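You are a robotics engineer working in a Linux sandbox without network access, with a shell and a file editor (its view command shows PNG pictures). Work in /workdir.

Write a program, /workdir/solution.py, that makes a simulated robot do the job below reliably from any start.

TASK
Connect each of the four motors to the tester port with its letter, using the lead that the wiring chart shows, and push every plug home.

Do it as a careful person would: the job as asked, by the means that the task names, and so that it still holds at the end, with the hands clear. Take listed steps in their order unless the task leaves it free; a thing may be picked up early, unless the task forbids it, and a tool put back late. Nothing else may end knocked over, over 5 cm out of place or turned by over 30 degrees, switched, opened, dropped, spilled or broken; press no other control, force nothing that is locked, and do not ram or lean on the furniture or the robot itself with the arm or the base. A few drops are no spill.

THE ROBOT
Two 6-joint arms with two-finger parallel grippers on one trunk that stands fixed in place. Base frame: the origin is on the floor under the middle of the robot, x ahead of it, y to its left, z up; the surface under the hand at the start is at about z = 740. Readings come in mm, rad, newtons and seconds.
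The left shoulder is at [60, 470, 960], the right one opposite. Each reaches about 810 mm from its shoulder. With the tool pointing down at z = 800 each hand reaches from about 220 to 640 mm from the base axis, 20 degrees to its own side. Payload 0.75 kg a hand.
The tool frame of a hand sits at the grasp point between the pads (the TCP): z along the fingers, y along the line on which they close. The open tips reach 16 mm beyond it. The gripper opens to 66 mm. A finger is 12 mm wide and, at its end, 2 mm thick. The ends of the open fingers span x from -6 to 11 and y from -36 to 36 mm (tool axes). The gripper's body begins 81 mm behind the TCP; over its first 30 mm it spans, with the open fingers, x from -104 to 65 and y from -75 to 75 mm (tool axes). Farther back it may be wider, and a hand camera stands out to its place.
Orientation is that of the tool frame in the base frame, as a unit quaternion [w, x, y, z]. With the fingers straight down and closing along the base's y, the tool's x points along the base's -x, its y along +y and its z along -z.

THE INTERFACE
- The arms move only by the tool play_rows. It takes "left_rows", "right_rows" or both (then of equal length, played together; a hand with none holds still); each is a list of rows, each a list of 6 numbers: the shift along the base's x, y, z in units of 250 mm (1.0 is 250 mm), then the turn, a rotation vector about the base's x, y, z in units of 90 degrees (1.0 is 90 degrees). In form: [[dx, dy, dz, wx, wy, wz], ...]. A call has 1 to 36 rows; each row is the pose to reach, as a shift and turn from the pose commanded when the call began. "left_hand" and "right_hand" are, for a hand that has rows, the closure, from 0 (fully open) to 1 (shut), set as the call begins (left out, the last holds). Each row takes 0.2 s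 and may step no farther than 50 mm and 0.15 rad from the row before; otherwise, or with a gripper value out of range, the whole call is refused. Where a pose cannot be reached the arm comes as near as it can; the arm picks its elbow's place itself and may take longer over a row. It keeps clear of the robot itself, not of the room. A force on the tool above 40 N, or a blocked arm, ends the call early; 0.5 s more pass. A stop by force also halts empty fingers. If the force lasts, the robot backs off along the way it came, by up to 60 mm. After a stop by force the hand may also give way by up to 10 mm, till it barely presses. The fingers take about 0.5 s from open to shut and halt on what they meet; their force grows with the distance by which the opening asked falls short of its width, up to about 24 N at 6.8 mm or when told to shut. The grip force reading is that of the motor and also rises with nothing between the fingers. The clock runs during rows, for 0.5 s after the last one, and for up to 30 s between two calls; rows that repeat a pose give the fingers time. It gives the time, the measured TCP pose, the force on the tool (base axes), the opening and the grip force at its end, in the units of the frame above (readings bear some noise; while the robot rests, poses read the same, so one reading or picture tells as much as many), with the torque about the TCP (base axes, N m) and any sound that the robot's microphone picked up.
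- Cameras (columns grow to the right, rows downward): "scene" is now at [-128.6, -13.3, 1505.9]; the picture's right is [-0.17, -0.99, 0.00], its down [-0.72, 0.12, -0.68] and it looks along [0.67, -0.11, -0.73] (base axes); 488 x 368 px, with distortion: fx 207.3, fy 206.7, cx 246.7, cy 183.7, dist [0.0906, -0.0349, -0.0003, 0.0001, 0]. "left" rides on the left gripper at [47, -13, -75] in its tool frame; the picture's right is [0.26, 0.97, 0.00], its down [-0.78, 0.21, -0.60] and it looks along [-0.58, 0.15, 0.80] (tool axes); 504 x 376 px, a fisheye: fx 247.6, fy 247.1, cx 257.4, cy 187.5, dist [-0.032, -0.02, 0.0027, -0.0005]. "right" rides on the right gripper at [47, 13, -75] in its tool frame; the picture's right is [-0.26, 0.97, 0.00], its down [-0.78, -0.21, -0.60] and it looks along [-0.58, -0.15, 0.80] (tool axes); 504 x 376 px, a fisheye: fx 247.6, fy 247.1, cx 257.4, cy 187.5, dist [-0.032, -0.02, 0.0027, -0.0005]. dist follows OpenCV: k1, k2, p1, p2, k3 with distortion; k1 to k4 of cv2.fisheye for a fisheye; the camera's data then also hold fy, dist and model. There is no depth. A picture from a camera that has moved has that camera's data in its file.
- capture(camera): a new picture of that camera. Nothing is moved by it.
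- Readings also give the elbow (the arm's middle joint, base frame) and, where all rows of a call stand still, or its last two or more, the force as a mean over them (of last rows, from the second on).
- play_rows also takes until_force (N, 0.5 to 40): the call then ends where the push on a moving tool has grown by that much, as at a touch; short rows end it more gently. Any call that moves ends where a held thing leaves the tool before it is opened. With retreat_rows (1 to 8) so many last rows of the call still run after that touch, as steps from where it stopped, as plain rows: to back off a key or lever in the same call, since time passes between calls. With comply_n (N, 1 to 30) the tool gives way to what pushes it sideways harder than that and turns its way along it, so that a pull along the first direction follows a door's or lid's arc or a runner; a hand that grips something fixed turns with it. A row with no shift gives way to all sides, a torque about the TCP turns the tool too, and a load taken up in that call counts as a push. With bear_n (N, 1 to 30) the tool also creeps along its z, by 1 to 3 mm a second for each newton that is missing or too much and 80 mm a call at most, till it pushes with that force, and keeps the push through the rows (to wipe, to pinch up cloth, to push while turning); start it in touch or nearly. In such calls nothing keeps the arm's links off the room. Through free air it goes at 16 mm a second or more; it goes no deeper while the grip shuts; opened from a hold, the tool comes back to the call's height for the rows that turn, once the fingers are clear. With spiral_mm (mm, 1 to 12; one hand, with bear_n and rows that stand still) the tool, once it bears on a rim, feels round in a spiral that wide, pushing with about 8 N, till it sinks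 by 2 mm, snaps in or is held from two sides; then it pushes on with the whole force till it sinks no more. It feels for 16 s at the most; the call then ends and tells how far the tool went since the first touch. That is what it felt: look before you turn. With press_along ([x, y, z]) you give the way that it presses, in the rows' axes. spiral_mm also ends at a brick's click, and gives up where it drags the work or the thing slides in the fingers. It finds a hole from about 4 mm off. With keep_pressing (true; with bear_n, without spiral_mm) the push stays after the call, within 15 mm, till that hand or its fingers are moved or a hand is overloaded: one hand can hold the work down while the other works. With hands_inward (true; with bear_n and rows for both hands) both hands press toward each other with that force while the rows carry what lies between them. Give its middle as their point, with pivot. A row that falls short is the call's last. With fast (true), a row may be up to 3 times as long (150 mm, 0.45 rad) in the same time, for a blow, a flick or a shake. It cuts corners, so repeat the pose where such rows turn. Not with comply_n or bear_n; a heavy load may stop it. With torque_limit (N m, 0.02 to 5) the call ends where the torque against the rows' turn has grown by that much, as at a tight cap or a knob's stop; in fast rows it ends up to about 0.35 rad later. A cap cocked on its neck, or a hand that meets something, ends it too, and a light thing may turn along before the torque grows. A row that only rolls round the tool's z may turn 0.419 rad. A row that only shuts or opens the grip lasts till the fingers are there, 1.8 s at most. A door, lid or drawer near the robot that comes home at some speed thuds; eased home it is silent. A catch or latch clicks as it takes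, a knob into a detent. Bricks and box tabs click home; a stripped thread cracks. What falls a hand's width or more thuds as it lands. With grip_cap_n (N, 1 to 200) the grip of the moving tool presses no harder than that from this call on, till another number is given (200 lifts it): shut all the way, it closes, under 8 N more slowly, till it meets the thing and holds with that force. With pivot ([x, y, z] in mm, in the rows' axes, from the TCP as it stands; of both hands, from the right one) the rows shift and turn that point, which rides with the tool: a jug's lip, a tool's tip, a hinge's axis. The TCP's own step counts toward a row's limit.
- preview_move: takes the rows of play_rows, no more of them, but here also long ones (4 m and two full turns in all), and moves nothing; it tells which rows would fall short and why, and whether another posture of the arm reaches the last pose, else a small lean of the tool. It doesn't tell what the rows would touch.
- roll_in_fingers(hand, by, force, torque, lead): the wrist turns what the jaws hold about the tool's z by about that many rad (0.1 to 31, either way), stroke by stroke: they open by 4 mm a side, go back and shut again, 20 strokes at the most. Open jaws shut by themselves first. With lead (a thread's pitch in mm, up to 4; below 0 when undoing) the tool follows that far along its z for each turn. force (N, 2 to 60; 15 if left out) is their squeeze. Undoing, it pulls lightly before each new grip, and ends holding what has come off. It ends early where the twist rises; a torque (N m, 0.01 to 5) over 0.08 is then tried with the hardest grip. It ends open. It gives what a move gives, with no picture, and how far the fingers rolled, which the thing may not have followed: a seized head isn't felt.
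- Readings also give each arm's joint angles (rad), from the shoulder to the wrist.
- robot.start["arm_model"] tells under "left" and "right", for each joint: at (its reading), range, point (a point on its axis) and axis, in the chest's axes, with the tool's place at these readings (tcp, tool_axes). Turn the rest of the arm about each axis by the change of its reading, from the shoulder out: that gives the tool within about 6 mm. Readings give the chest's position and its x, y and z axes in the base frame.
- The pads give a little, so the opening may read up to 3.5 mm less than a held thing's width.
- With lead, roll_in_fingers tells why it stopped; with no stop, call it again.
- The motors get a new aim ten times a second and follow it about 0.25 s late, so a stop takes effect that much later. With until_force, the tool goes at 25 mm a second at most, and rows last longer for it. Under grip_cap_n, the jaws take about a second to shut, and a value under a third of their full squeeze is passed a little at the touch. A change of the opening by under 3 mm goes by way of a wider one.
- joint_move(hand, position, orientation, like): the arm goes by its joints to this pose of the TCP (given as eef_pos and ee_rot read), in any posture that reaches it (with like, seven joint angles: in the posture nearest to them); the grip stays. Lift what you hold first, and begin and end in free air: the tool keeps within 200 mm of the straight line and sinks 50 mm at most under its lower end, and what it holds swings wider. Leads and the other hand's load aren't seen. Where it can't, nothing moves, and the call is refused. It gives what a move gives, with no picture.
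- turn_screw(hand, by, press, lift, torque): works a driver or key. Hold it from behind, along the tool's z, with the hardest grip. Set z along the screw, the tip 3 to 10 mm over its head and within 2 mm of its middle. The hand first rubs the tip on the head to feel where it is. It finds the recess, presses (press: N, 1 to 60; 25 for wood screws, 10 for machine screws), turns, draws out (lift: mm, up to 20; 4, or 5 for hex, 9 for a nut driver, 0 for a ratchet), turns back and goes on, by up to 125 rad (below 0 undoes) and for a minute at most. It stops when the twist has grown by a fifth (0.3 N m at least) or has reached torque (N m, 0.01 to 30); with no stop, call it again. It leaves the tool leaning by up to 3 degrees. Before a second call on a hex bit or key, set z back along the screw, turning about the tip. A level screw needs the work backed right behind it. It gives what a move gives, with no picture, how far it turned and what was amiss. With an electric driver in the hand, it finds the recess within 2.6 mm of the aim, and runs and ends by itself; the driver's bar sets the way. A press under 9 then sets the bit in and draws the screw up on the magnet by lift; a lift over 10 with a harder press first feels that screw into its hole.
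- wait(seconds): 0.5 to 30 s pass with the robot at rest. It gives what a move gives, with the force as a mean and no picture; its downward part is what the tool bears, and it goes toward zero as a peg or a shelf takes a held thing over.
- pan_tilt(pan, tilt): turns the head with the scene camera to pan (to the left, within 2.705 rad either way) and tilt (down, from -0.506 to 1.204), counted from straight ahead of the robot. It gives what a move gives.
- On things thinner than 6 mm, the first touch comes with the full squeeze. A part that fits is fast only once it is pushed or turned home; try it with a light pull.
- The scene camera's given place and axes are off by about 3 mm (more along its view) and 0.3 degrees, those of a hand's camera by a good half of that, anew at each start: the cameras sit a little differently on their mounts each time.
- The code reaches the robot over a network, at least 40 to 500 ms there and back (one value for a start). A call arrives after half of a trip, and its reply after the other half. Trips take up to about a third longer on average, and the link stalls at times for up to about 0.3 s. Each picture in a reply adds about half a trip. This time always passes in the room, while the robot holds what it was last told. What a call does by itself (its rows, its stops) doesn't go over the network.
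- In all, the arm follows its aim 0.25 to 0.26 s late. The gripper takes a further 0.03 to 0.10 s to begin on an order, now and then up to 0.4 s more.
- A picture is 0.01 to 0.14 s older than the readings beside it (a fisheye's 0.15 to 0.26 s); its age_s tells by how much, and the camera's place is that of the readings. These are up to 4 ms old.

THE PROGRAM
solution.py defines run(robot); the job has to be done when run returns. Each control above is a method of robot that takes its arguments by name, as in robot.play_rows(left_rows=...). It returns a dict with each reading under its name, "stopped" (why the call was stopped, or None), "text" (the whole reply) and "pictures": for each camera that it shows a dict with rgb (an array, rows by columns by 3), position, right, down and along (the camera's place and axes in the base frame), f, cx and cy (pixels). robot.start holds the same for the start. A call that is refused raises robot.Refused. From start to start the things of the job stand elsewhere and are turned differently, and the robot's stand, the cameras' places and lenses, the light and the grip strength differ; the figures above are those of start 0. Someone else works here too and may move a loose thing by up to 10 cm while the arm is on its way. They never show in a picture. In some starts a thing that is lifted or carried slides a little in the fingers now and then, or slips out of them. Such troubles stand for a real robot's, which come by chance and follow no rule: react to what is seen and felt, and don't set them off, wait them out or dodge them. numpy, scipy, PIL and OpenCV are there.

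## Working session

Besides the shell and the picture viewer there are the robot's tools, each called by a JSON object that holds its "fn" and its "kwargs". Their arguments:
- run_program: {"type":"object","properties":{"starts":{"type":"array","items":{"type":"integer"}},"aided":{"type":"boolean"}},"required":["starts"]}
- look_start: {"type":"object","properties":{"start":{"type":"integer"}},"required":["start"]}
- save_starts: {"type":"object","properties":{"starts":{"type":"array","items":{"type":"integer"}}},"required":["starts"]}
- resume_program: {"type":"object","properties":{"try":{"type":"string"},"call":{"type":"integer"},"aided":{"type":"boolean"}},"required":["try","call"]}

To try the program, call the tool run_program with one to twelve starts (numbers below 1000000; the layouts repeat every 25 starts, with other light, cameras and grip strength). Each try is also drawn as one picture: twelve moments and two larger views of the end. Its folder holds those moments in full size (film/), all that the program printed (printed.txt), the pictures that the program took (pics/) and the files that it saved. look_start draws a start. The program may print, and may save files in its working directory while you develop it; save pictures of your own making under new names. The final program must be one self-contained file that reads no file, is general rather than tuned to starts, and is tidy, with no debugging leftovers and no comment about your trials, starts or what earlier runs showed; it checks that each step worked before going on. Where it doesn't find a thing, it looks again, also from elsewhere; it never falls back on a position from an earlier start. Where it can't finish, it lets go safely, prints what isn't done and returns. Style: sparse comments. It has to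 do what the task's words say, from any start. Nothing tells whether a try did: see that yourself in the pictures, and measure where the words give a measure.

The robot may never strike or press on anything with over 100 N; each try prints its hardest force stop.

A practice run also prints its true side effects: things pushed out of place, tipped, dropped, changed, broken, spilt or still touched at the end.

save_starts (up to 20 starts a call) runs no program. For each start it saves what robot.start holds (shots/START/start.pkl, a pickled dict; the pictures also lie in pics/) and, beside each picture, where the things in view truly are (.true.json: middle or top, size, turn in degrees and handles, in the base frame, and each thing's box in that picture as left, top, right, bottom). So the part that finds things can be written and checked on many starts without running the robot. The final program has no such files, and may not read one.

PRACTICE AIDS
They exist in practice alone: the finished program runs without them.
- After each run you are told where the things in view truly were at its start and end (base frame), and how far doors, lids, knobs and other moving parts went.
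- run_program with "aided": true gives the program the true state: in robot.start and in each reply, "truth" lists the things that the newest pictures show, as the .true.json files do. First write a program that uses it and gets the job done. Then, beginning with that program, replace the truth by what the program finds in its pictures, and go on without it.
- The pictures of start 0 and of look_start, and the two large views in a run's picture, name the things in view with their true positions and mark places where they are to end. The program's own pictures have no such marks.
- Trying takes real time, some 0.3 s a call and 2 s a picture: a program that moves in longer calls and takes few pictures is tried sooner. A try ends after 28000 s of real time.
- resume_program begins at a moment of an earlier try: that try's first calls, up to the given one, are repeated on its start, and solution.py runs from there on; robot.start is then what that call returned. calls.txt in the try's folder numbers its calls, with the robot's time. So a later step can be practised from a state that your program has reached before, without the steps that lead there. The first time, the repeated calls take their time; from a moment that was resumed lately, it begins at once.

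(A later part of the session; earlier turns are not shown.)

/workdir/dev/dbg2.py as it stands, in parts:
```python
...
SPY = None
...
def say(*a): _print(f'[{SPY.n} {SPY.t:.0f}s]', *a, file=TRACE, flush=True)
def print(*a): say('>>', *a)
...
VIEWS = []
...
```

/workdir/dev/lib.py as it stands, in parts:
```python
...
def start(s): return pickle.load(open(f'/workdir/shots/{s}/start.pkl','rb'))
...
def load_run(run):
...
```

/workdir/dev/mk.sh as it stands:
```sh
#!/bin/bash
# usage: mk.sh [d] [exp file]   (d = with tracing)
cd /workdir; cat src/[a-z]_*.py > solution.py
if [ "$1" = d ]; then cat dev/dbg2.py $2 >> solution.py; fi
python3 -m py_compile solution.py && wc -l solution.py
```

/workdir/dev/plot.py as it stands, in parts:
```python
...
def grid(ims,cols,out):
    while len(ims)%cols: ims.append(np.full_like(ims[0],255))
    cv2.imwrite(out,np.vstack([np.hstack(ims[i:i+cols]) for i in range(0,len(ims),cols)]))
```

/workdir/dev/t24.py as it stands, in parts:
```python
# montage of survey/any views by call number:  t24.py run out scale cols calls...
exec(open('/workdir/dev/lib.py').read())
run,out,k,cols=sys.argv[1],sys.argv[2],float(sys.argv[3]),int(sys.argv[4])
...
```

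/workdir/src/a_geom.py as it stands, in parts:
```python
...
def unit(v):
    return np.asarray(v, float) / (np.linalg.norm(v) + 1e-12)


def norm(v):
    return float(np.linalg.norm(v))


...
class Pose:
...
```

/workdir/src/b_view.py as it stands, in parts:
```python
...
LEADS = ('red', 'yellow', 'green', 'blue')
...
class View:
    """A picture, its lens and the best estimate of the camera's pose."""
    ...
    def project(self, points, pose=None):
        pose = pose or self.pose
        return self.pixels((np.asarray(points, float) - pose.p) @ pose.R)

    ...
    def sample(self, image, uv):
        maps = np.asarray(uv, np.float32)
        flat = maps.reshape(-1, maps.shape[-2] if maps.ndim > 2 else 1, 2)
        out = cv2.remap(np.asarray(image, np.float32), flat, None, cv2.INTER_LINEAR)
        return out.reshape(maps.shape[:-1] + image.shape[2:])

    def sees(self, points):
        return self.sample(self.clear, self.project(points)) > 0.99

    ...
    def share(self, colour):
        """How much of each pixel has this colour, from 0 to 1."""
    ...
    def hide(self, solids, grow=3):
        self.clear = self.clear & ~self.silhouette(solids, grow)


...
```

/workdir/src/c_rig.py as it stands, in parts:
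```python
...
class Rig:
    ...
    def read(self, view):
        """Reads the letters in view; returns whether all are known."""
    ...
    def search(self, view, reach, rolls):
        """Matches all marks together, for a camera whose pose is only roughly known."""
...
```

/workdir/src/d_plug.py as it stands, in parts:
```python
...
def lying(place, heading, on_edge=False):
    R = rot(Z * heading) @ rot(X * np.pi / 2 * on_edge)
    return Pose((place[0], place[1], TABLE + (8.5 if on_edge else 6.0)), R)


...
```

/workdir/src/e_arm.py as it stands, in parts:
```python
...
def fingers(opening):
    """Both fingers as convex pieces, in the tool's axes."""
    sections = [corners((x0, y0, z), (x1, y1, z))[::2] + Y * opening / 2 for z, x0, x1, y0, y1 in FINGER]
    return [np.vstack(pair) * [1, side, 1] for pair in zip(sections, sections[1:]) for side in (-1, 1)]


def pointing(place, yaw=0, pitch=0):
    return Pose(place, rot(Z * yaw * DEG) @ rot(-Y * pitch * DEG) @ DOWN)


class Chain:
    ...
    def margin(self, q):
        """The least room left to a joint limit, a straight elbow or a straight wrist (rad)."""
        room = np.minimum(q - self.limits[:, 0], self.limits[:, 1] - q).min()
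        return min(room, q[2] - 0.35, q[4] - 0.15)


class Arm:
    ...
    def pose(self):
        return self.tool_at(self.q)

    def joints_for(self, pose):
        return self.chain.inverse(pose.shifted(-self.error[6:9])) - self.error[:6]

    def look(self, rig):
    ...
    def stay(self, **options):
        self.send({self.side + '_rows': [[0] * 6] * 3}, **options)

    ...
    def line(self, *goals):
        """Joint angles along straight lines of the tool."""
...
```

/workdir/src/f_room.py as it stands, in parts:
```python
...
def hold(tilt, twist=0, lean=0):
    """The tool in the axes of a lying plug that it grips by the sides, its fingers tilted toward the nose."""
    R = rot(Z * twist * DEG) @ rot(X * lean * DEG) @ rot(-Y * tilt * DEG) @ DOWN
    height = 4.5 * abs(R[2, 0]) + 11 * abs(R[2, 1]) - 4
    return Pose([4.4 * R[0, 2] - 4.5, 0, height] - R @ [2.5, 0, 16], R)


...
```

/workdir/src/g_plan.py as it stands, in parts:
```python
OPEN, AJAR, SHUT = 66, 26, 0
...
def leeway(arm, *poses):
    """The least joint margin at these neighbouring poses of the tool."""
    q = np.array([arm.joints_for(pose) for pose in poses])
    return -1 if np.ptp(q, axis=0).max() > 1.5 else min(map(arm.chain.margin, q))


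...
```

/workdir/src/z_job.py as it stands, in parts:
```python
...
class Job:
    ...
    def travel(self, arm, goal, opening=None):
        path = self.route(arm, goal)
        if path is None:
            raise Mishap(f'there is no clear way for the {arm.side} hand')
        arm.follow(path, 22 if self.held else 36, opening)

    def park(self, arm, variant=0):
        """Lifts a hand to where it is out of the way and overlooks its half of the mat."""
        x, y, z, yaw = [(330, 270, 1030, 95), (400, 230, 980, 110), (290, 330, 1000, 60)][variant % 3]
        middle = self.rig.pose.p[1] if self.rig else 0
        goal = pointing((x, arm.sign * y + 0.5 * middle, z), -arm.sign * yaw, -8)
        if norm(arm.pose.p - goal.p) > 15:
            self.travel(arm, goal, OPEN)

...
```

View /tmp/a.png

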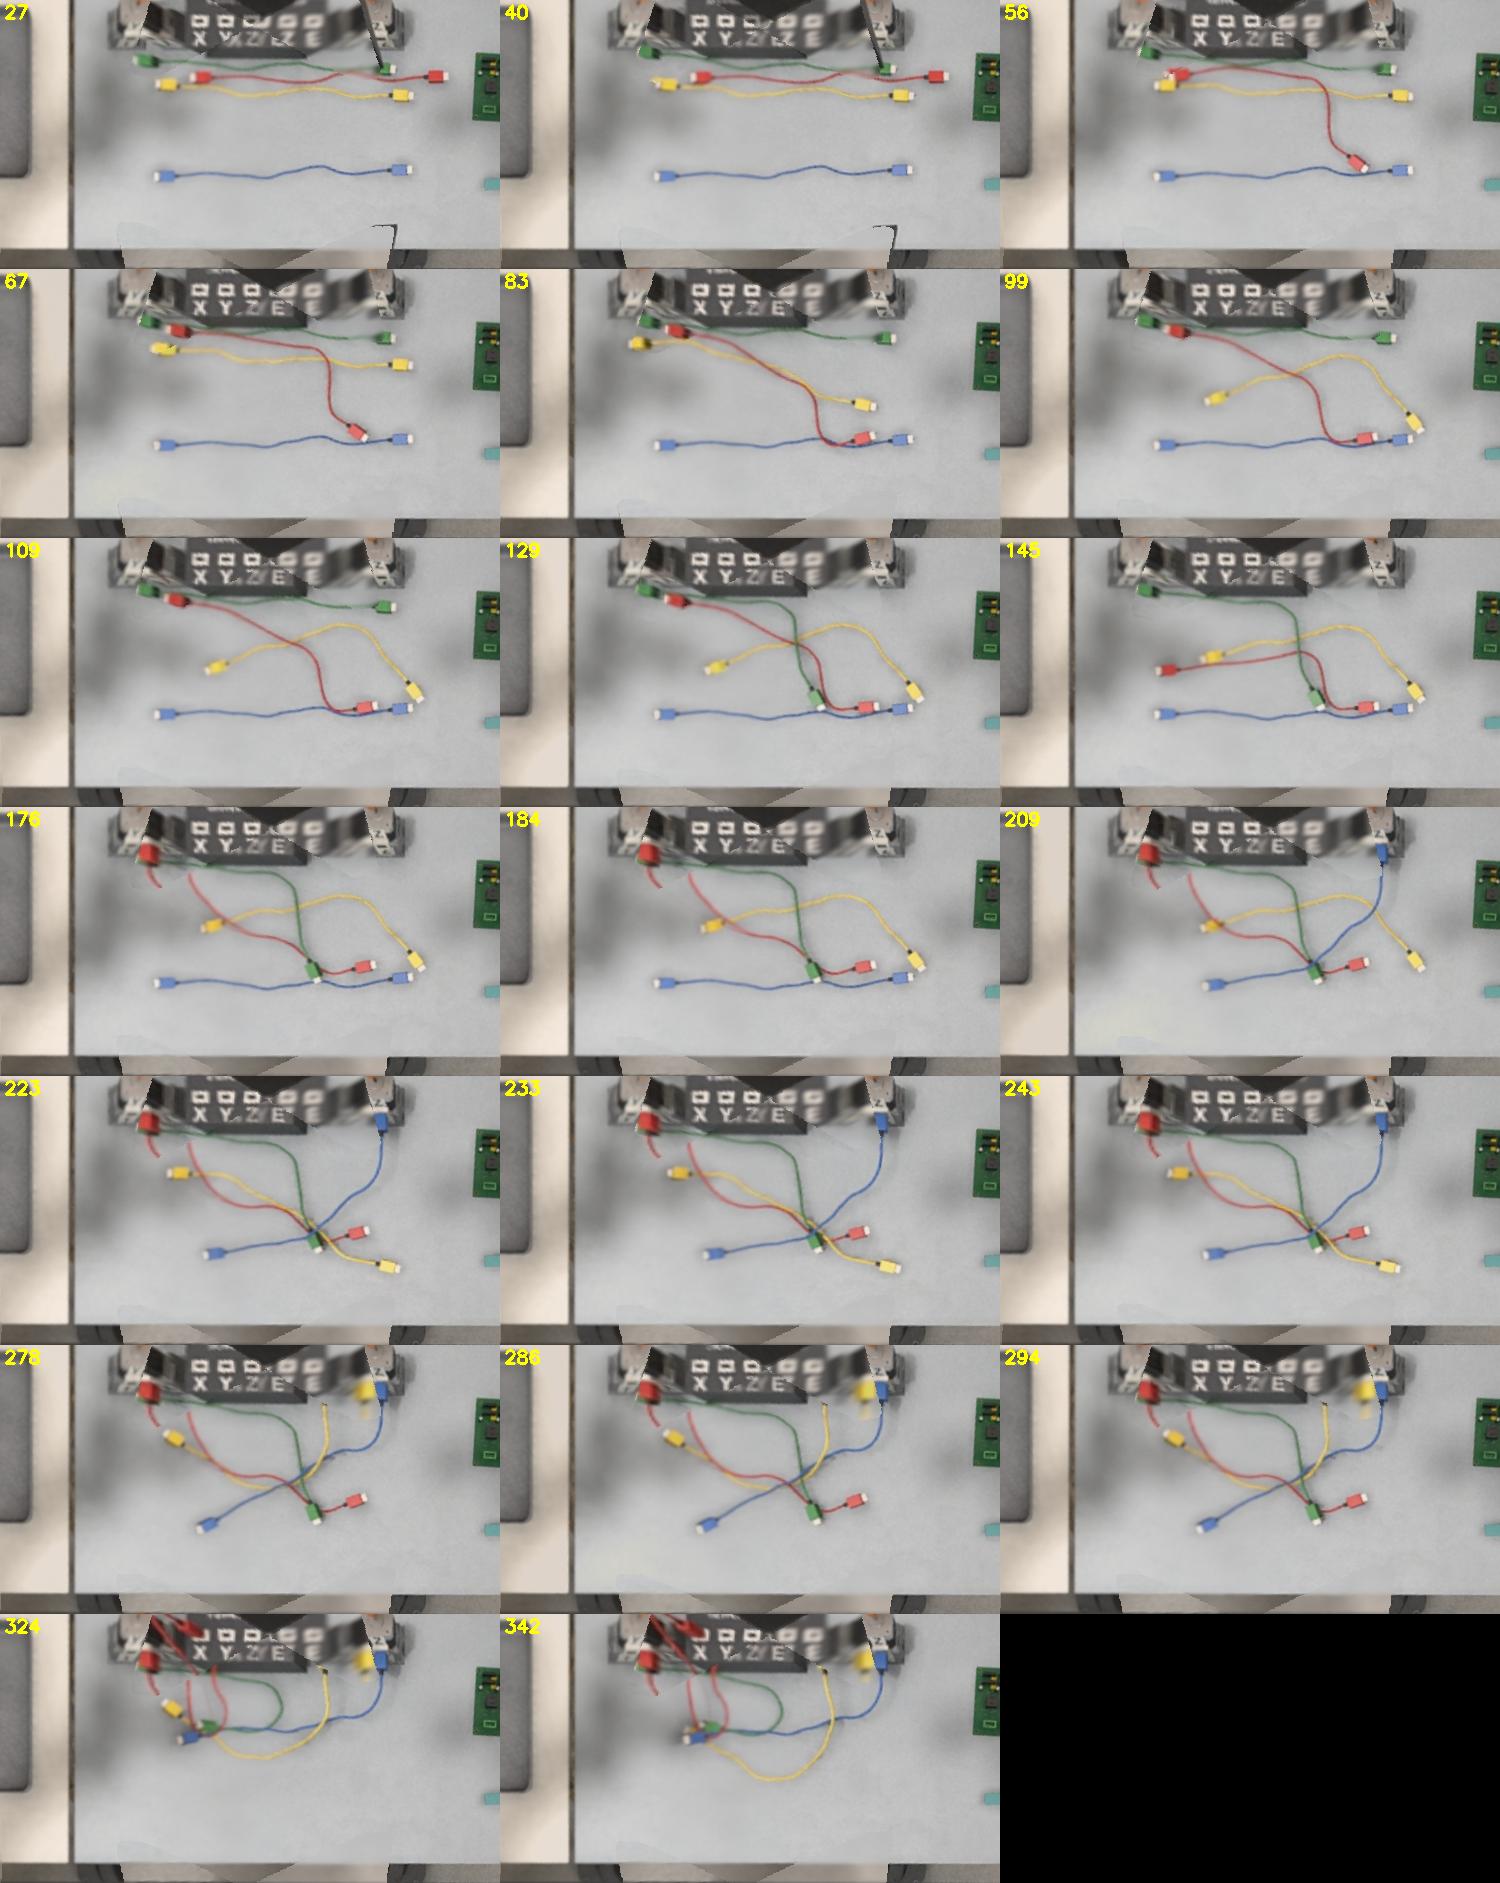

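```bash
cd /workdir; cat > dev/t26.py <<'E'
import re,glob,numpy as np
np.set_printoptions(suppress=True,precision=1,linewidth=150)
rows={'left':[],'right':[]}
for d in sorted(glob.glob('/workdir/runs/024*')):
    first=False
    for l in open(d+'/trace.txt'):
        m=re.search(r'STEP (\w+) +(\w*) *\[(.*?)\] (\w+) \((.*?)\) (\w+)',l)
        if m: side=m[4]; first=False; site=m[6]; st=m
        if "'opening': 0" in l: first=True
        m=re.search(r'fit (\d+) \[(.*?)\]',l)
        if m and first and site!='None':
            rows[side].append([float(x) for x in m[2].split()]); first=False
for s in rows: a=np.array(rows[s]); print(s,len(a),'median',np.median(a,0),'sd',a.std(0)); print(np.sort(a[:,2]))
E
python3 dev/t26.py; grep -n "pop" runs/023_start12/trace.txt | cut -c1-200; python3 - <<'E'
import pickle
for run in ['023_start12','024_start0','024_start1','024_start4','024_start6']:
    L=pickle.load(open(f'/workdir/runs/{run}/log.pkl','rb'))
    pops=[i for i,(n,k,r) in enumerate(L) if 'pop' in (r.get('heard') or '')]
    print(run,pops)
    for p in pops[:1]:
        T={}
        for rng in (range(p-1,0,-1),range(p+1,len(L))):
            got=[i for i in rng if L[i][0]=='capture'][:3]
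            print('  ',sorted({(t['name'][0],*map(int,t['centre']),t['tilt']) for i in got for t in L[i][2]['truth'] if t['name'].endswith('plug') and t['centre'][2]>760}))
E
```

```text
left 30 median [-1.8  0.2  1.4  0.  -0.3  1.6] sd [2.8 0.6 1.5 1.  2.8 1. ]
[-3.9 -0.7 -0.4 -0.3 -0.2 -0.1  0.4  0.5  0.9  1.   1.   1.1  1.3  1.3  1.4  1.4  1.6  1.7  1.7  1.7  1.8  1.8  1.9  2.   2.5  2.9  3.   3.   3.6
  3.6]
right 34 median [ 0.6 -0.3  0.5 -0.3 -0.2 -1.6] sd [2.6 0.5 1.6 0.9 3.1 2. ]
[-4.6 -2.  -1.7 -1.5 -1.4 -1.4 -1.2 -0.3 -0.3 -0.2 -0.2 -0.   0.1  0.1  0.2  0.4  0.4  0.5  0.6  0.8  0.9  0.9  1.2  1.3  1.3  1.4  1.4  1.4  1.4
  1.4  1.6  1.8  2.5  4.7]
302:[301 486s]   ! play_rows ['heard: pop']
023_start12 [301]
   [('b', 505, -270, 778, 93), ('g', 504, 150, 780, 87), ('r', 505, 68, 779, 92), ('y', 505, -188, 779, 88)]
   [('b', 505, -270, 779, 92), ('r', 505, 67, 779, 90), ('y', 505, -188, 779, 89), ('y', 505, -188, 779, 90), ('y', 516, -117, 830, 1), ('y', 540, -117, 799, 0), ('y', 541, -117, 785, 2)]
024_start0 [288, 289, 754]
   [('b', 505, -220, 779, 90), ('g', 505, 200, 779, 90), ('g', 540, 8, 784, 2), ('r', 505, 118, 779, 89), ('r', 540, 47, 784, 1), ('y', 505, -138, 779, 92)]
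   [('b', 505, -220, 779, 90), ('g', 488, 49, 779, 88), ('r', 505, 118, 779, 90), ('r', 540, 47, 784, 1), ('y', 505, -138, 779, 92)]
024_start1 [313]
   [('b', 505, -120, 779, 91), ('r', 505, 218, 779, 90), ('y', 505, -38, 779, 90), ('y', 541, 33, 785, 4)]
   [('b', 505, -120, 779, 91), ('y', 505, -38, 779, 90), ('y', 539, 33, 785, 6)]
024_start4 [201]
   [('g', 505, 200, 779, 89), ('r', 505, 118, 779, 90), ('y', 505, -138, 779, 89)]
   [('g', 505, 200, 779, 90), ('y', 505, -138, 779, 89)]
024_start6 [506]
   [('b', 392, 101, 761, 98), ('b', 505, -219, 779, 90), ('r', 505, 118, 779, 90), ('r', 540, 47, 784, 1), ('y', 505, -138, 779, 90)]
   [('b', 505, -219, 779, 90), ('r', 540, 47, 784, 2), ('y', 505, -138, 779, 90)]
```

```bash
cd /workdir; cat > dev/t27.py <<'E'
exec(open('/workdir/dev/lib.py').read())
ys,xs=np.meshgrid(np.arange(400,-400,-1.1),np.arange(530,210,-1.1)); grid=np.dstack([xs,ys,np.full(xs.shape,742)])
ims=[]
for run in sorted(glob.glob('/workdir/runs/02[34]*')):
    run=run.split('/')[-1]
    LOG,views,S,rig=load_run(run)
    n=min(S); vs=[views[m] for m in sorted(views) if m<=n][-2:]
    d=[np.linalg.norm(grid-v.pose.p,axis=2)+1e4*~v.sees(grid) for v in vs]; first=d[0]<d[1]
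    im=np.where(first[...,None],*[v.sample(np.float32(v.rgb/v.white),v.project(grid)) for v in vs])
    im=np.ascontiguousarray(np.uint8(np.clip(im.clip(0)**0.8*190,0,255))[...,::-1]); cv2.putText(im,run,(4,18),0,0.6,(0,255,255),2); ims.append(im)
cv2.imwrite('/tmp/a.png',np.vstack([np.hstack(ims[i:i+2]) for i in range(0,len(ims),2)]))
E
python3 dev/t27.py
```

```text
(no output)
```

View /tmp/a.png

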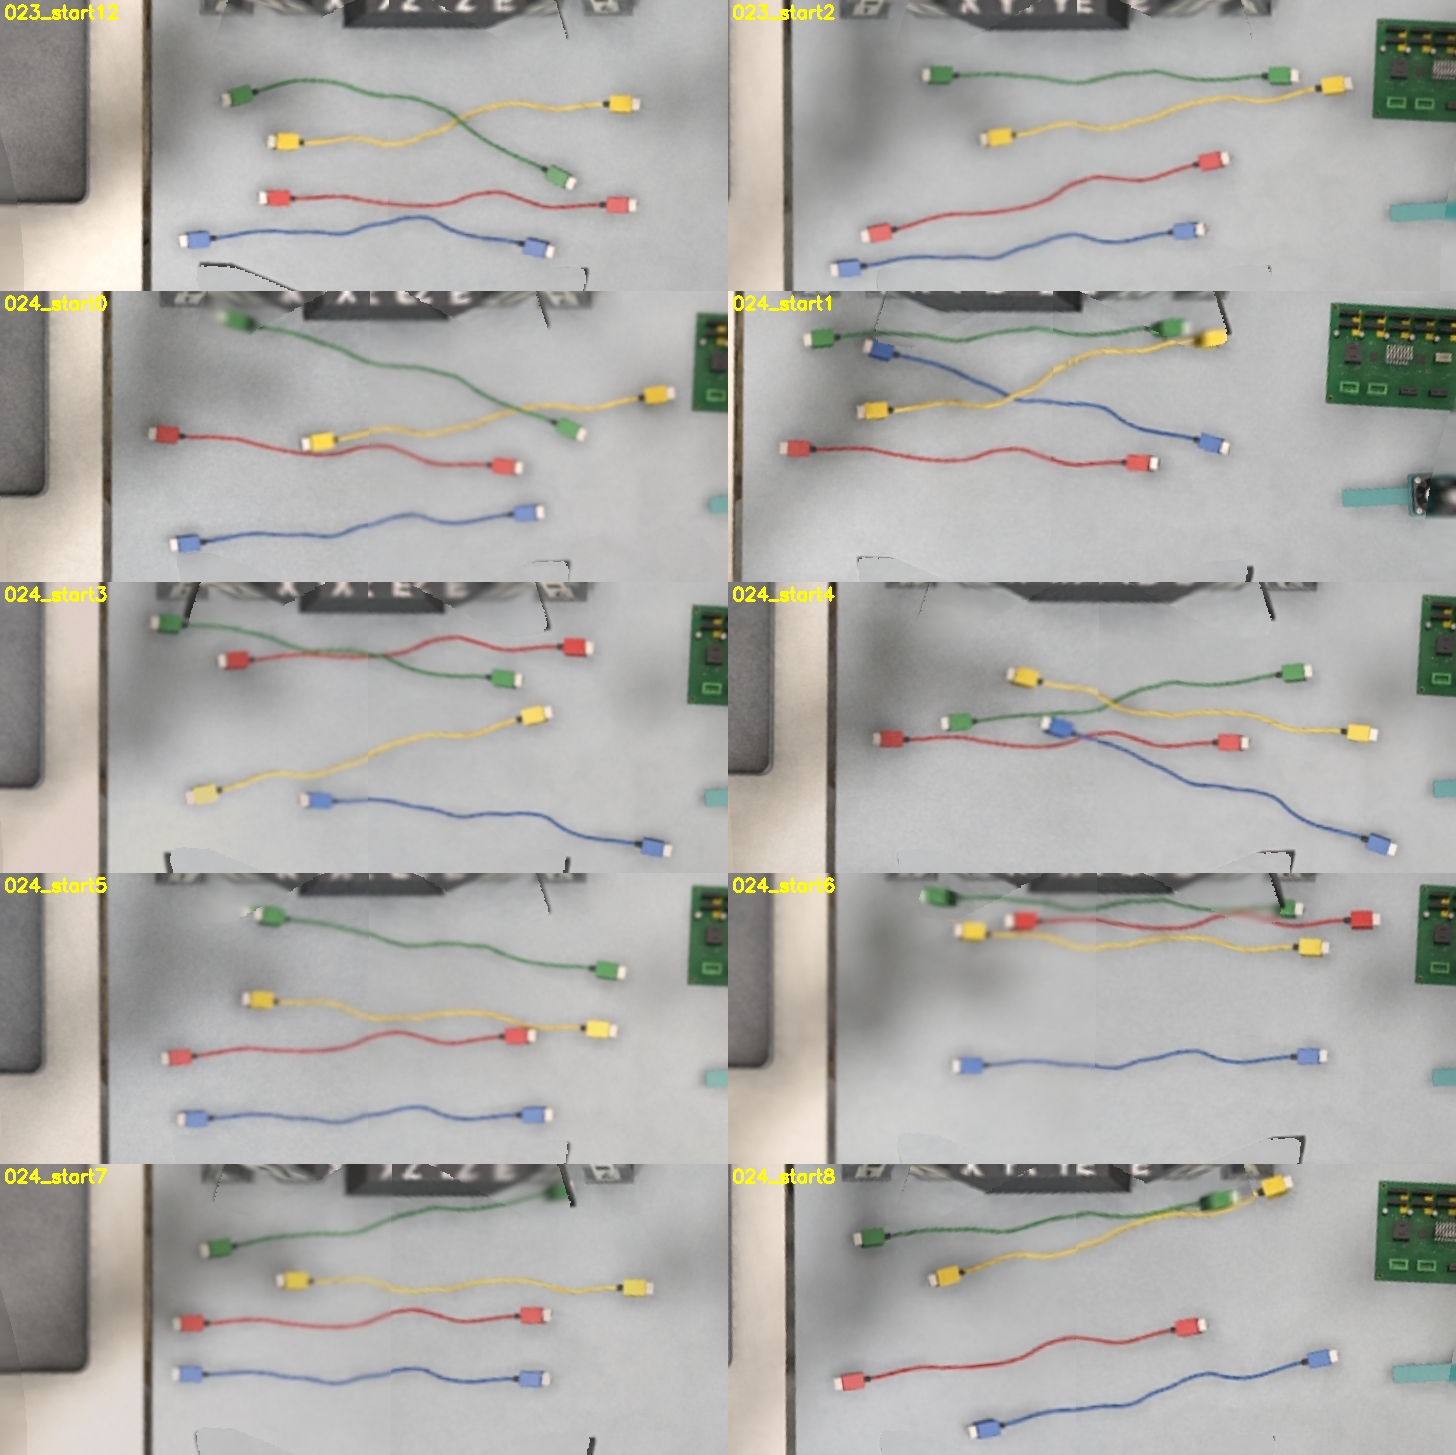

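```bash
cd /workdir; cat > dev/t28.py <<'E'
exec(open('/workdir/dev/lib.py').read())
S=start(0)
class Rb: start=S
arms=[Arm(Rb,'left'),Arm(Rb,'right')]
ys,xs=np.meshgrid(np.arange(380,-381,-10.),np.arange(520,200,-10.)); grid=np.dstack([xs,ys,np.full(xs.shape,745)])
base={}
for a in arms:
    v=View(S['pictures'][a.side]); v.pose=a.mount; v.hide(fingers(66)); base[a.side]=v
def cover(x,y,z,yaw,pitch):
    res=[]
    for a in arms:
        g=pointing((x,a.sign*y,z),-a.sign*yaw,pitch); v=base[a.side]; v.pose=g@a.mount
        d=np.linalg.norm(grid-v.pose.p,axis=2); r=v.f[0]/d*np.sqrt((v.pose.p[2]-745)/d)
        ok=cv2.erode(np.uint8(v.sees(grid)),np.ones((3,3)))
        res.append(r*ok); m=leeway(a,g)
    return np.max(res,0),np.min(res,0),m
out=[]
for x,y,z,yaw,pitch in product((280,320,360,400,440),(150,190,230,270),(940,980,1020),(0,30,60,80,95,110,130),(-16,-8,0,8,16)):
    b,w,m=cover(x,y,z,yaw,pitch)
    if m>0.2: out.append((np.minimum(b,0.7).mean(),np.percentile(b,3),(w>0).mean(),(x,y,z,yaw,pitch),round(m,2)))
out.sort(reverse=True)
for o in out[:14]: print(np.round(o[:3],2),o[3:])
b,w,m=cover(330,270,1030,95,-8); print('now',np.minimum(b,0.7).mean(),np.percentile(b,3),(w>0).mean())
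out.sort(key=lambda o:-o[0]-0.2*o[2])
for o in out[:10]: print(np.round(o[:3],2),o[3:])
E
python3 dev/t28.py
```

```text
[0.61 0.33 0.85] ((360, 230, 980, 95, -16), np.float64(0.67))
[0.61 0.33 0.85] ((320, 230, 980, 95, -16), np.float64(0.69))
[0.6  0.31 0.74] ((360, 230, 940, 95, -16), np.float64(0.79))
[0.6  0.31 0.74] ((320, 230, 940, 95, -16), np.float64(0.81))
[0.6  0.3  0.84] ((400, 230, 980, 110, -16), np.float64(0.72))
[0.6  0.26 0.8 ] ((320, 190, 980, 95, -16), np.float64(0.64))
[0.6  0.25 0.78] ((360, 190, 980, 95, -16), np.float64(0.61))
[0.6  0.31 0.82] ((400, 230, 980, 95, -16), np.float64(0.64))
[0.6  0.26 0.76] ((280, 190, 940, 80, -16), np.float64(0.74))
[0.6  0.26 0.77] ((400, 190, 980, 110, -16), np.float64(0.65))
[0.6  0.   0.84] ((360, 230, 980, 110, -16), np.float64(0.74))
[0.59 0.28 0.72] ((400, 230, 940, 110, -16), np.float64(0.84))
[0.59 0.25 0.74] ((320, 190, 940, 95, -16), np.float64(0.76))
[0.59 0.32 0.83] ((280, 190, 980, 80, -16), np.float64(0.61))
now 0.5545210634666854 0.3025679958966009 0.9034090909090909
[0.61 0.33 0.85] ((360, 230, 980, 95, -16), np.float64(0.67))
[0.61 0.33 0.85] ((320, 230, 980, 95, -16), np.float64(0.69))
[0.6  0.3  0.84] ((400, 230, 980, 110, -16), np.float64(0.72))
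[0.6  0.   0.84] ((360, 230, 980, 110, -16), np.float64(0.74))
[0.6  0.31 0.82] ((400, 230, 980, 95, -16), np.float64(0.64))
[0.59 0.29 0.86] ((360, 270, 980, 95, -8), np.float64(0.81))
[0.6  0.26 0.8 ] ((320, 190, 980, 95, -16), np.float64(0.64))
[0.59 0.32 0.83] ((280, 190, 980, 80, -16), np.float64(0.61))
[0.59 0.3  0.86] ((280, 230, 980, 80, -16), np.float64(0.66))
[0.58 0.29 0.86] ((320, 270, 980, 95, -8), np.float64(0.82))
```

```bash
cd /workdir; sed -i '/^out=\[\]/,$d' dev/t28.py; cat >> dev/t28.py <<'E'
ims=[]
for c in [(330,270,1030,95,-8),(360,230,980,95,-16),(400,230,980,95,-16),(380,210,980,95,-24),(360,200,1000,95,-24),(420,220,990,95,-20),(340,180,980,95,-32),(300,200,980,70,-16),(440,230,990,110,-20)]:
    b,w,m=cover(*c); im=cv2.applyColorMap(np.uint8(np.clip(b/0.9,0,1)*255),cv2.COLORMAP_JET); im[w==0]//=2
    im=cv2.resize(im,None,fx=6,fy=6,interpolation=cv2.INTER_NEAREST); cv2.putText(im,f'{c} {m:.2f}',(4,180),0,0.5,(255,255,255),1); ims.append(im)
cv2.imwrite('/tmp/a.png',np.vstack([np.hstack(ims[i:i+3]) for i in range(0,9,3)]))
E
python3 dev/t28.py
```

```text
(no output)
```

View /tmp/a.png

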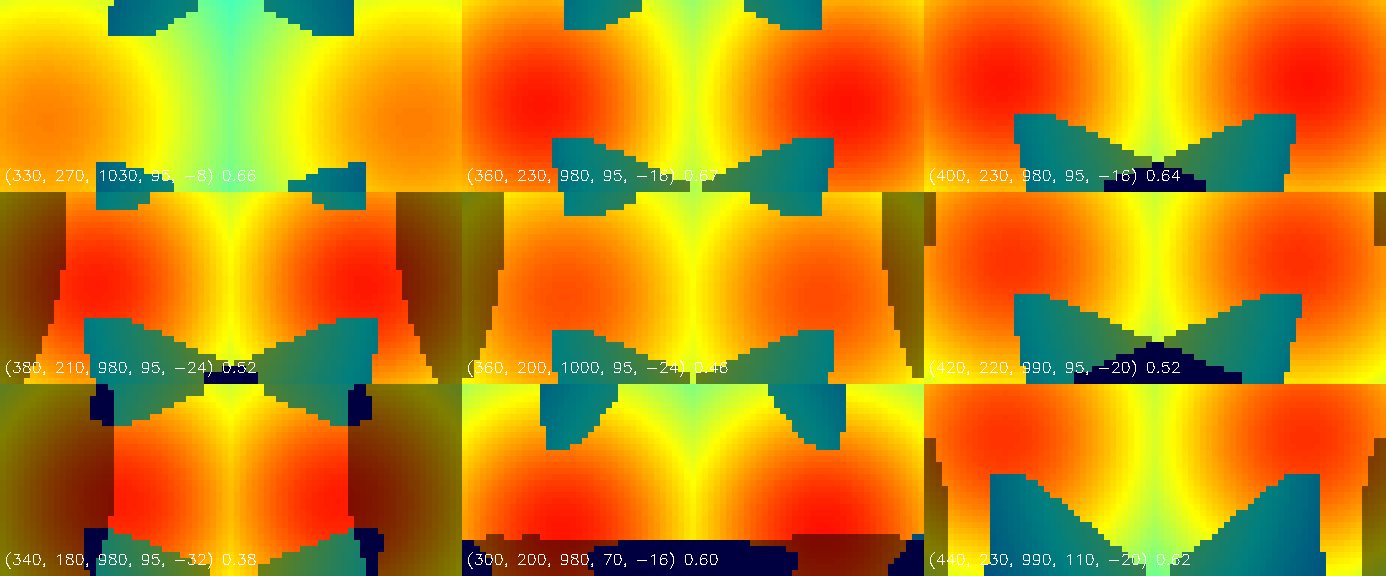

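```bash
cd /workdir; cat > dev/t29.py <<'E'
exec(open('/workdir/dev/lib.py').read())
ys,xs=np.meshgrid(np.arange(400,-400,-1.5),np.arange(530,210,-1.5)); grid=np.dstack([xs,ys,np.full(xs.shape,742)])
for run in sorted(glob.glob('/workdir/runs/02[34]*')):
    run=run.split('/')[-1]
    LOG,views,S,rig=load_run(run)
    n=min(S); vs=[views[m] for m in sorted(views) if m<=n][-2:]
    d=[np.linalg.norm(grid-v.pose.p,axis=2)+1e4*~v.sees(grid) for v in vs]; first=d[0]<d[1]
    M={c:np.where(first,*[v.sample(v.share(c),v.project(grid)) for v in vs]) for c in LEADS}
    out=[]
    for a,b in combinations(LEADS,2):
        near=[cv2.dilate(np.uint8(M[c]>0.25),np.ones((5,5)))>0 for c in (a,b)]
        k,lab,st,cen=cv2.connectedComponentsWithStats(cv2.dilate(np.uint8(near[0]&near[1]),np.ones((5,5))))
        for i in range(1,k):
            x,y,w,h,ar=st[i]; box=np.s_[max(y-10,0):y+h+10,max(x-3,0):x+w+3]
            r=[M[c][box].max(0).min()/max(np.median(M[c].max(0)[M[c].max(0)>0.2]),.1) for c in (a,b)]
            out.append(f'{a[0]}{r[0]:.2f}/{b[0]}{r[1]:.2f}@{grid[int(cen[i][1]),int(cen[i][0]),:2].astype(int)}')
    print(run,out)
t=time.time(); a=Arm(type('R',(),dict(start=start(0))),'left'); g=hold(36)
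t=time.time()
for i in range(200): a.chain.margin(a.joints_for(lying((300,i),-1.5)@g))
print((time.time()-t)/200)
E
python3 dev/t29.py
```

```text
023_start12 ['y0.18/g0.10@[ 398 -102]']
023_start2 ['y0.00/g2.07@[ 486 -341]', 'y0.00/g2.08@[ 485 -368]', 'y0.04/g1.71@[ 483 -390]']
024_start0 ['r0.89/y0.00@[354  47]', 'y0.00/g2.10@[ 485 -389]', 'y0.03/g0.12@[ 402 -155]', 'y0.00/g0.07@[ 398 -183]']
024_start1 ['y0.00/g1.81@[ 494 -290]', 'y0.00/g1.84@[ 491 -317]', 'y0.00/g1.71@[ 489 -344]', 'y0.00/g1.90@[ 488 -371]', 'y0.26/g1.94@[ 486 -393]', 'y0.81/g0.00@[479 -86]', 'y0.83/b0.00@[414  88]', 'g0.42/b0.00@[480 239]']
024_start3 ['r0.01/g0.06@[446 -30]', 'y0.00/g2.31@[ 482 -387]']
024_start4 ['r0.80/g0.00@[365 152]', 'r0.00/b0.05@[359  28]', 'r0.00/b0.05@[359  -8]', 'y0.00/g2.00@[ 492 -389]', 'y0.86/g0.00@[401 -29]', 'y0.81/g0.00@[395 -12]', 'g0.68/b0.00@[383  37]']
024_start5 ['r0.00/y0.86@[ 362 -170]', 'y0.00/g2.25@[ 494 -387]']
024_start6 ['r0.00/y0.75@[467  76]', 'r0.88/y0.91@[465 -86]', 'r0.95/g0.21@[ 488 -131]', 'r0.87/g0.43@[ 480 -210]', 'y0.00/g2.18@[ 494 -387]']
024_start7 []
024_start8 ['y0.00/g1.99@[ 488 -342]', 'y0.00/g1.91@[ 486 -369]', 'y0.08/g1.91@[ 485 -392]', 'y0.69/g0.00@[479 -99]']
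0.00014371275901794433
```

```bash
cd /workdir; cat > dev/x2.py <<'E'

def _run(robot):
    job = Job(robot); L, R = job.arms
    for a in job.arms: job.park(a)
    rig = Rig(Pose((541.7, -11, 740)))
    job.travel(L, pointing((400, 130, 960), -90, 45), OPEN)
    for yaw, op in ((90, 66), (90, 26), (0, 26), (-90, 26), (-90, 66), (45, 26)):
        job.travel(R, pointing((400, -70, 860), yaw, 0), op); R.stay(opening=op); L.stay()
        v = L.look(rig); say(yaw, op, SPY.n)
        VIEWS.append((v.rgb, v.pose.p, v.pose.R, R.pose.p, R.pose.R, op, LOG[-1][2]['pictures']['left']))
E
dev/mk.sh d dev/x2.py
```

```text
1526 solution.py
```

{"fn": "run_program", "kwargs": {"starts": [2], "aided": true}}

```text
start 2: the program ran to its end; ended at 50 s after 29 calls; force stops 0; side effects: none; picture: runs/025_start2/film.png
truly, at the start (base frame, mm): blue motor lead middle [262.0, 82.0, 743.0]; blue motor plug middle [242.0, 273.0, 746.0], turned 6.0 degrees; blue motor plug middle [282.0, -109.0, 746.0], turned -174.0 degrees; red motor lead middle [319.0, 52.0, 743.0]; red motor plug middle [280.0, 240.0, 746.0], turned 12.0 degrees; red motor plug middle [358.0, -136.0, 746.0], turned -168.0 degrees; yellow motor lead middle [411.0, -79.0, 743.0]; yellow motor plug middle [383.0, 111.0, 746.0], turned 8.0 degrees; yellow motor plug middle [439.0, -269.0, 746.0], turned -172.0 degrees; green motor lead middle [450.0, -19.0, 743.0]; green motor plug middle [452.0, 172.0, 746.0], turned 0.0 degrees; green motor plug middle [449.0, -212.0, 746.0], turned 180.0 degrees
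truly, at the end (base frame, mm): blue motor lead middle [262.0, 82.0, 743.0]; blue motor plug middle [242.0, 273.0, 746.0], turned 6.0 degrees; blue motor plug middle [282.0, -109.0, 746.0], turned -174.0 degrees; red motor lead middle [319.0, 52.0, 743.0]; red motor plug middle [280.0, 240.0, 746.0], turned 12.0 degrees; red motor plug middle [358.0, -136.0, 746.0], turned -168.0 degrees; yellow motor lead middle [411.0, -79.0, 743.0]; yellow motor plug middle [383.0, 111.0, 746.0], turned 8.0 degrees; yellow motor plug middle [439.0, -269.0, 746.0], turned -172.0 degrees; green motor lead middle [450.0, -19.0, 743.0]; green motor plug middle [452.0, 172.0, 746.0], turned 0.0 degrees; green motor plug middle [449.0, -212.0, 746.0], turned 180.0 degrees; control board middle [455.0, -385.0, 750.0], turned -93.0 degrees; wiring chart middle [747.0, -28.0, 873.0], turned -87.0 degrees; fan bridge middle [305.0, -420.0, 750.0], turned -87.0 degrees; towel tray middle [440.0, 505.0, 752.0], turned -90.0 degrees
```

```bash
cd /workdir; cat > dev/t30.py <<'E'
exec(open('/workdir/dev/lib.py').read())
V=pickle.load(open('/workdir/runs/025_start2/views.pkl','rb')); ims=[]
for rgb,cp,cR,tp,tR,op,pic in V:
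    v=View(pic); v.pose=Pose(cp,cR); T=Pose(tp,tR)
    # rectified side view on the plane through the tool axis facing the camera
    n=cp-tp; n-=T.R[:,2]*(n@T.R[:,2]); n=unit(n); side=np.cross(T.R[:,2],n)
    u,w=np.meshgrid(np.arange(-120,120,0.5),np.arange(-200,30,0.5))
    P=tp+u[...,None]*side+w[...,None]*T.R[:,2]
    im=np.ascontiguousarray(np.uint8(np.clip(255*(v.sample(v.rgb,v.project(P))/255)**0.5,0,255))[...,::-1])
    for z in (16,-44,-81,-111): cv2.line(im,(0,int((z+200)*2)),(479,int((z+200)*2)),(0,255,255),1)
    for y in (-75,-50,0,50,75): cv2.line(im,(int((y+120)*2),150),(int((y+120)*2),260),(255,0,255),1)
    cv2.putText(im,f'{op} side={np.round(T.R.T@side,1)}',(4,18),0,0.5,(0,0,255),1); ims.append(im)
cv2.imwrite('/tmp/a.png',np.vstack([np.hstack(ims[i:i+3]) for i in (0,3)]))
E
python3 dev/t30.py
```

```text
(no output)
```

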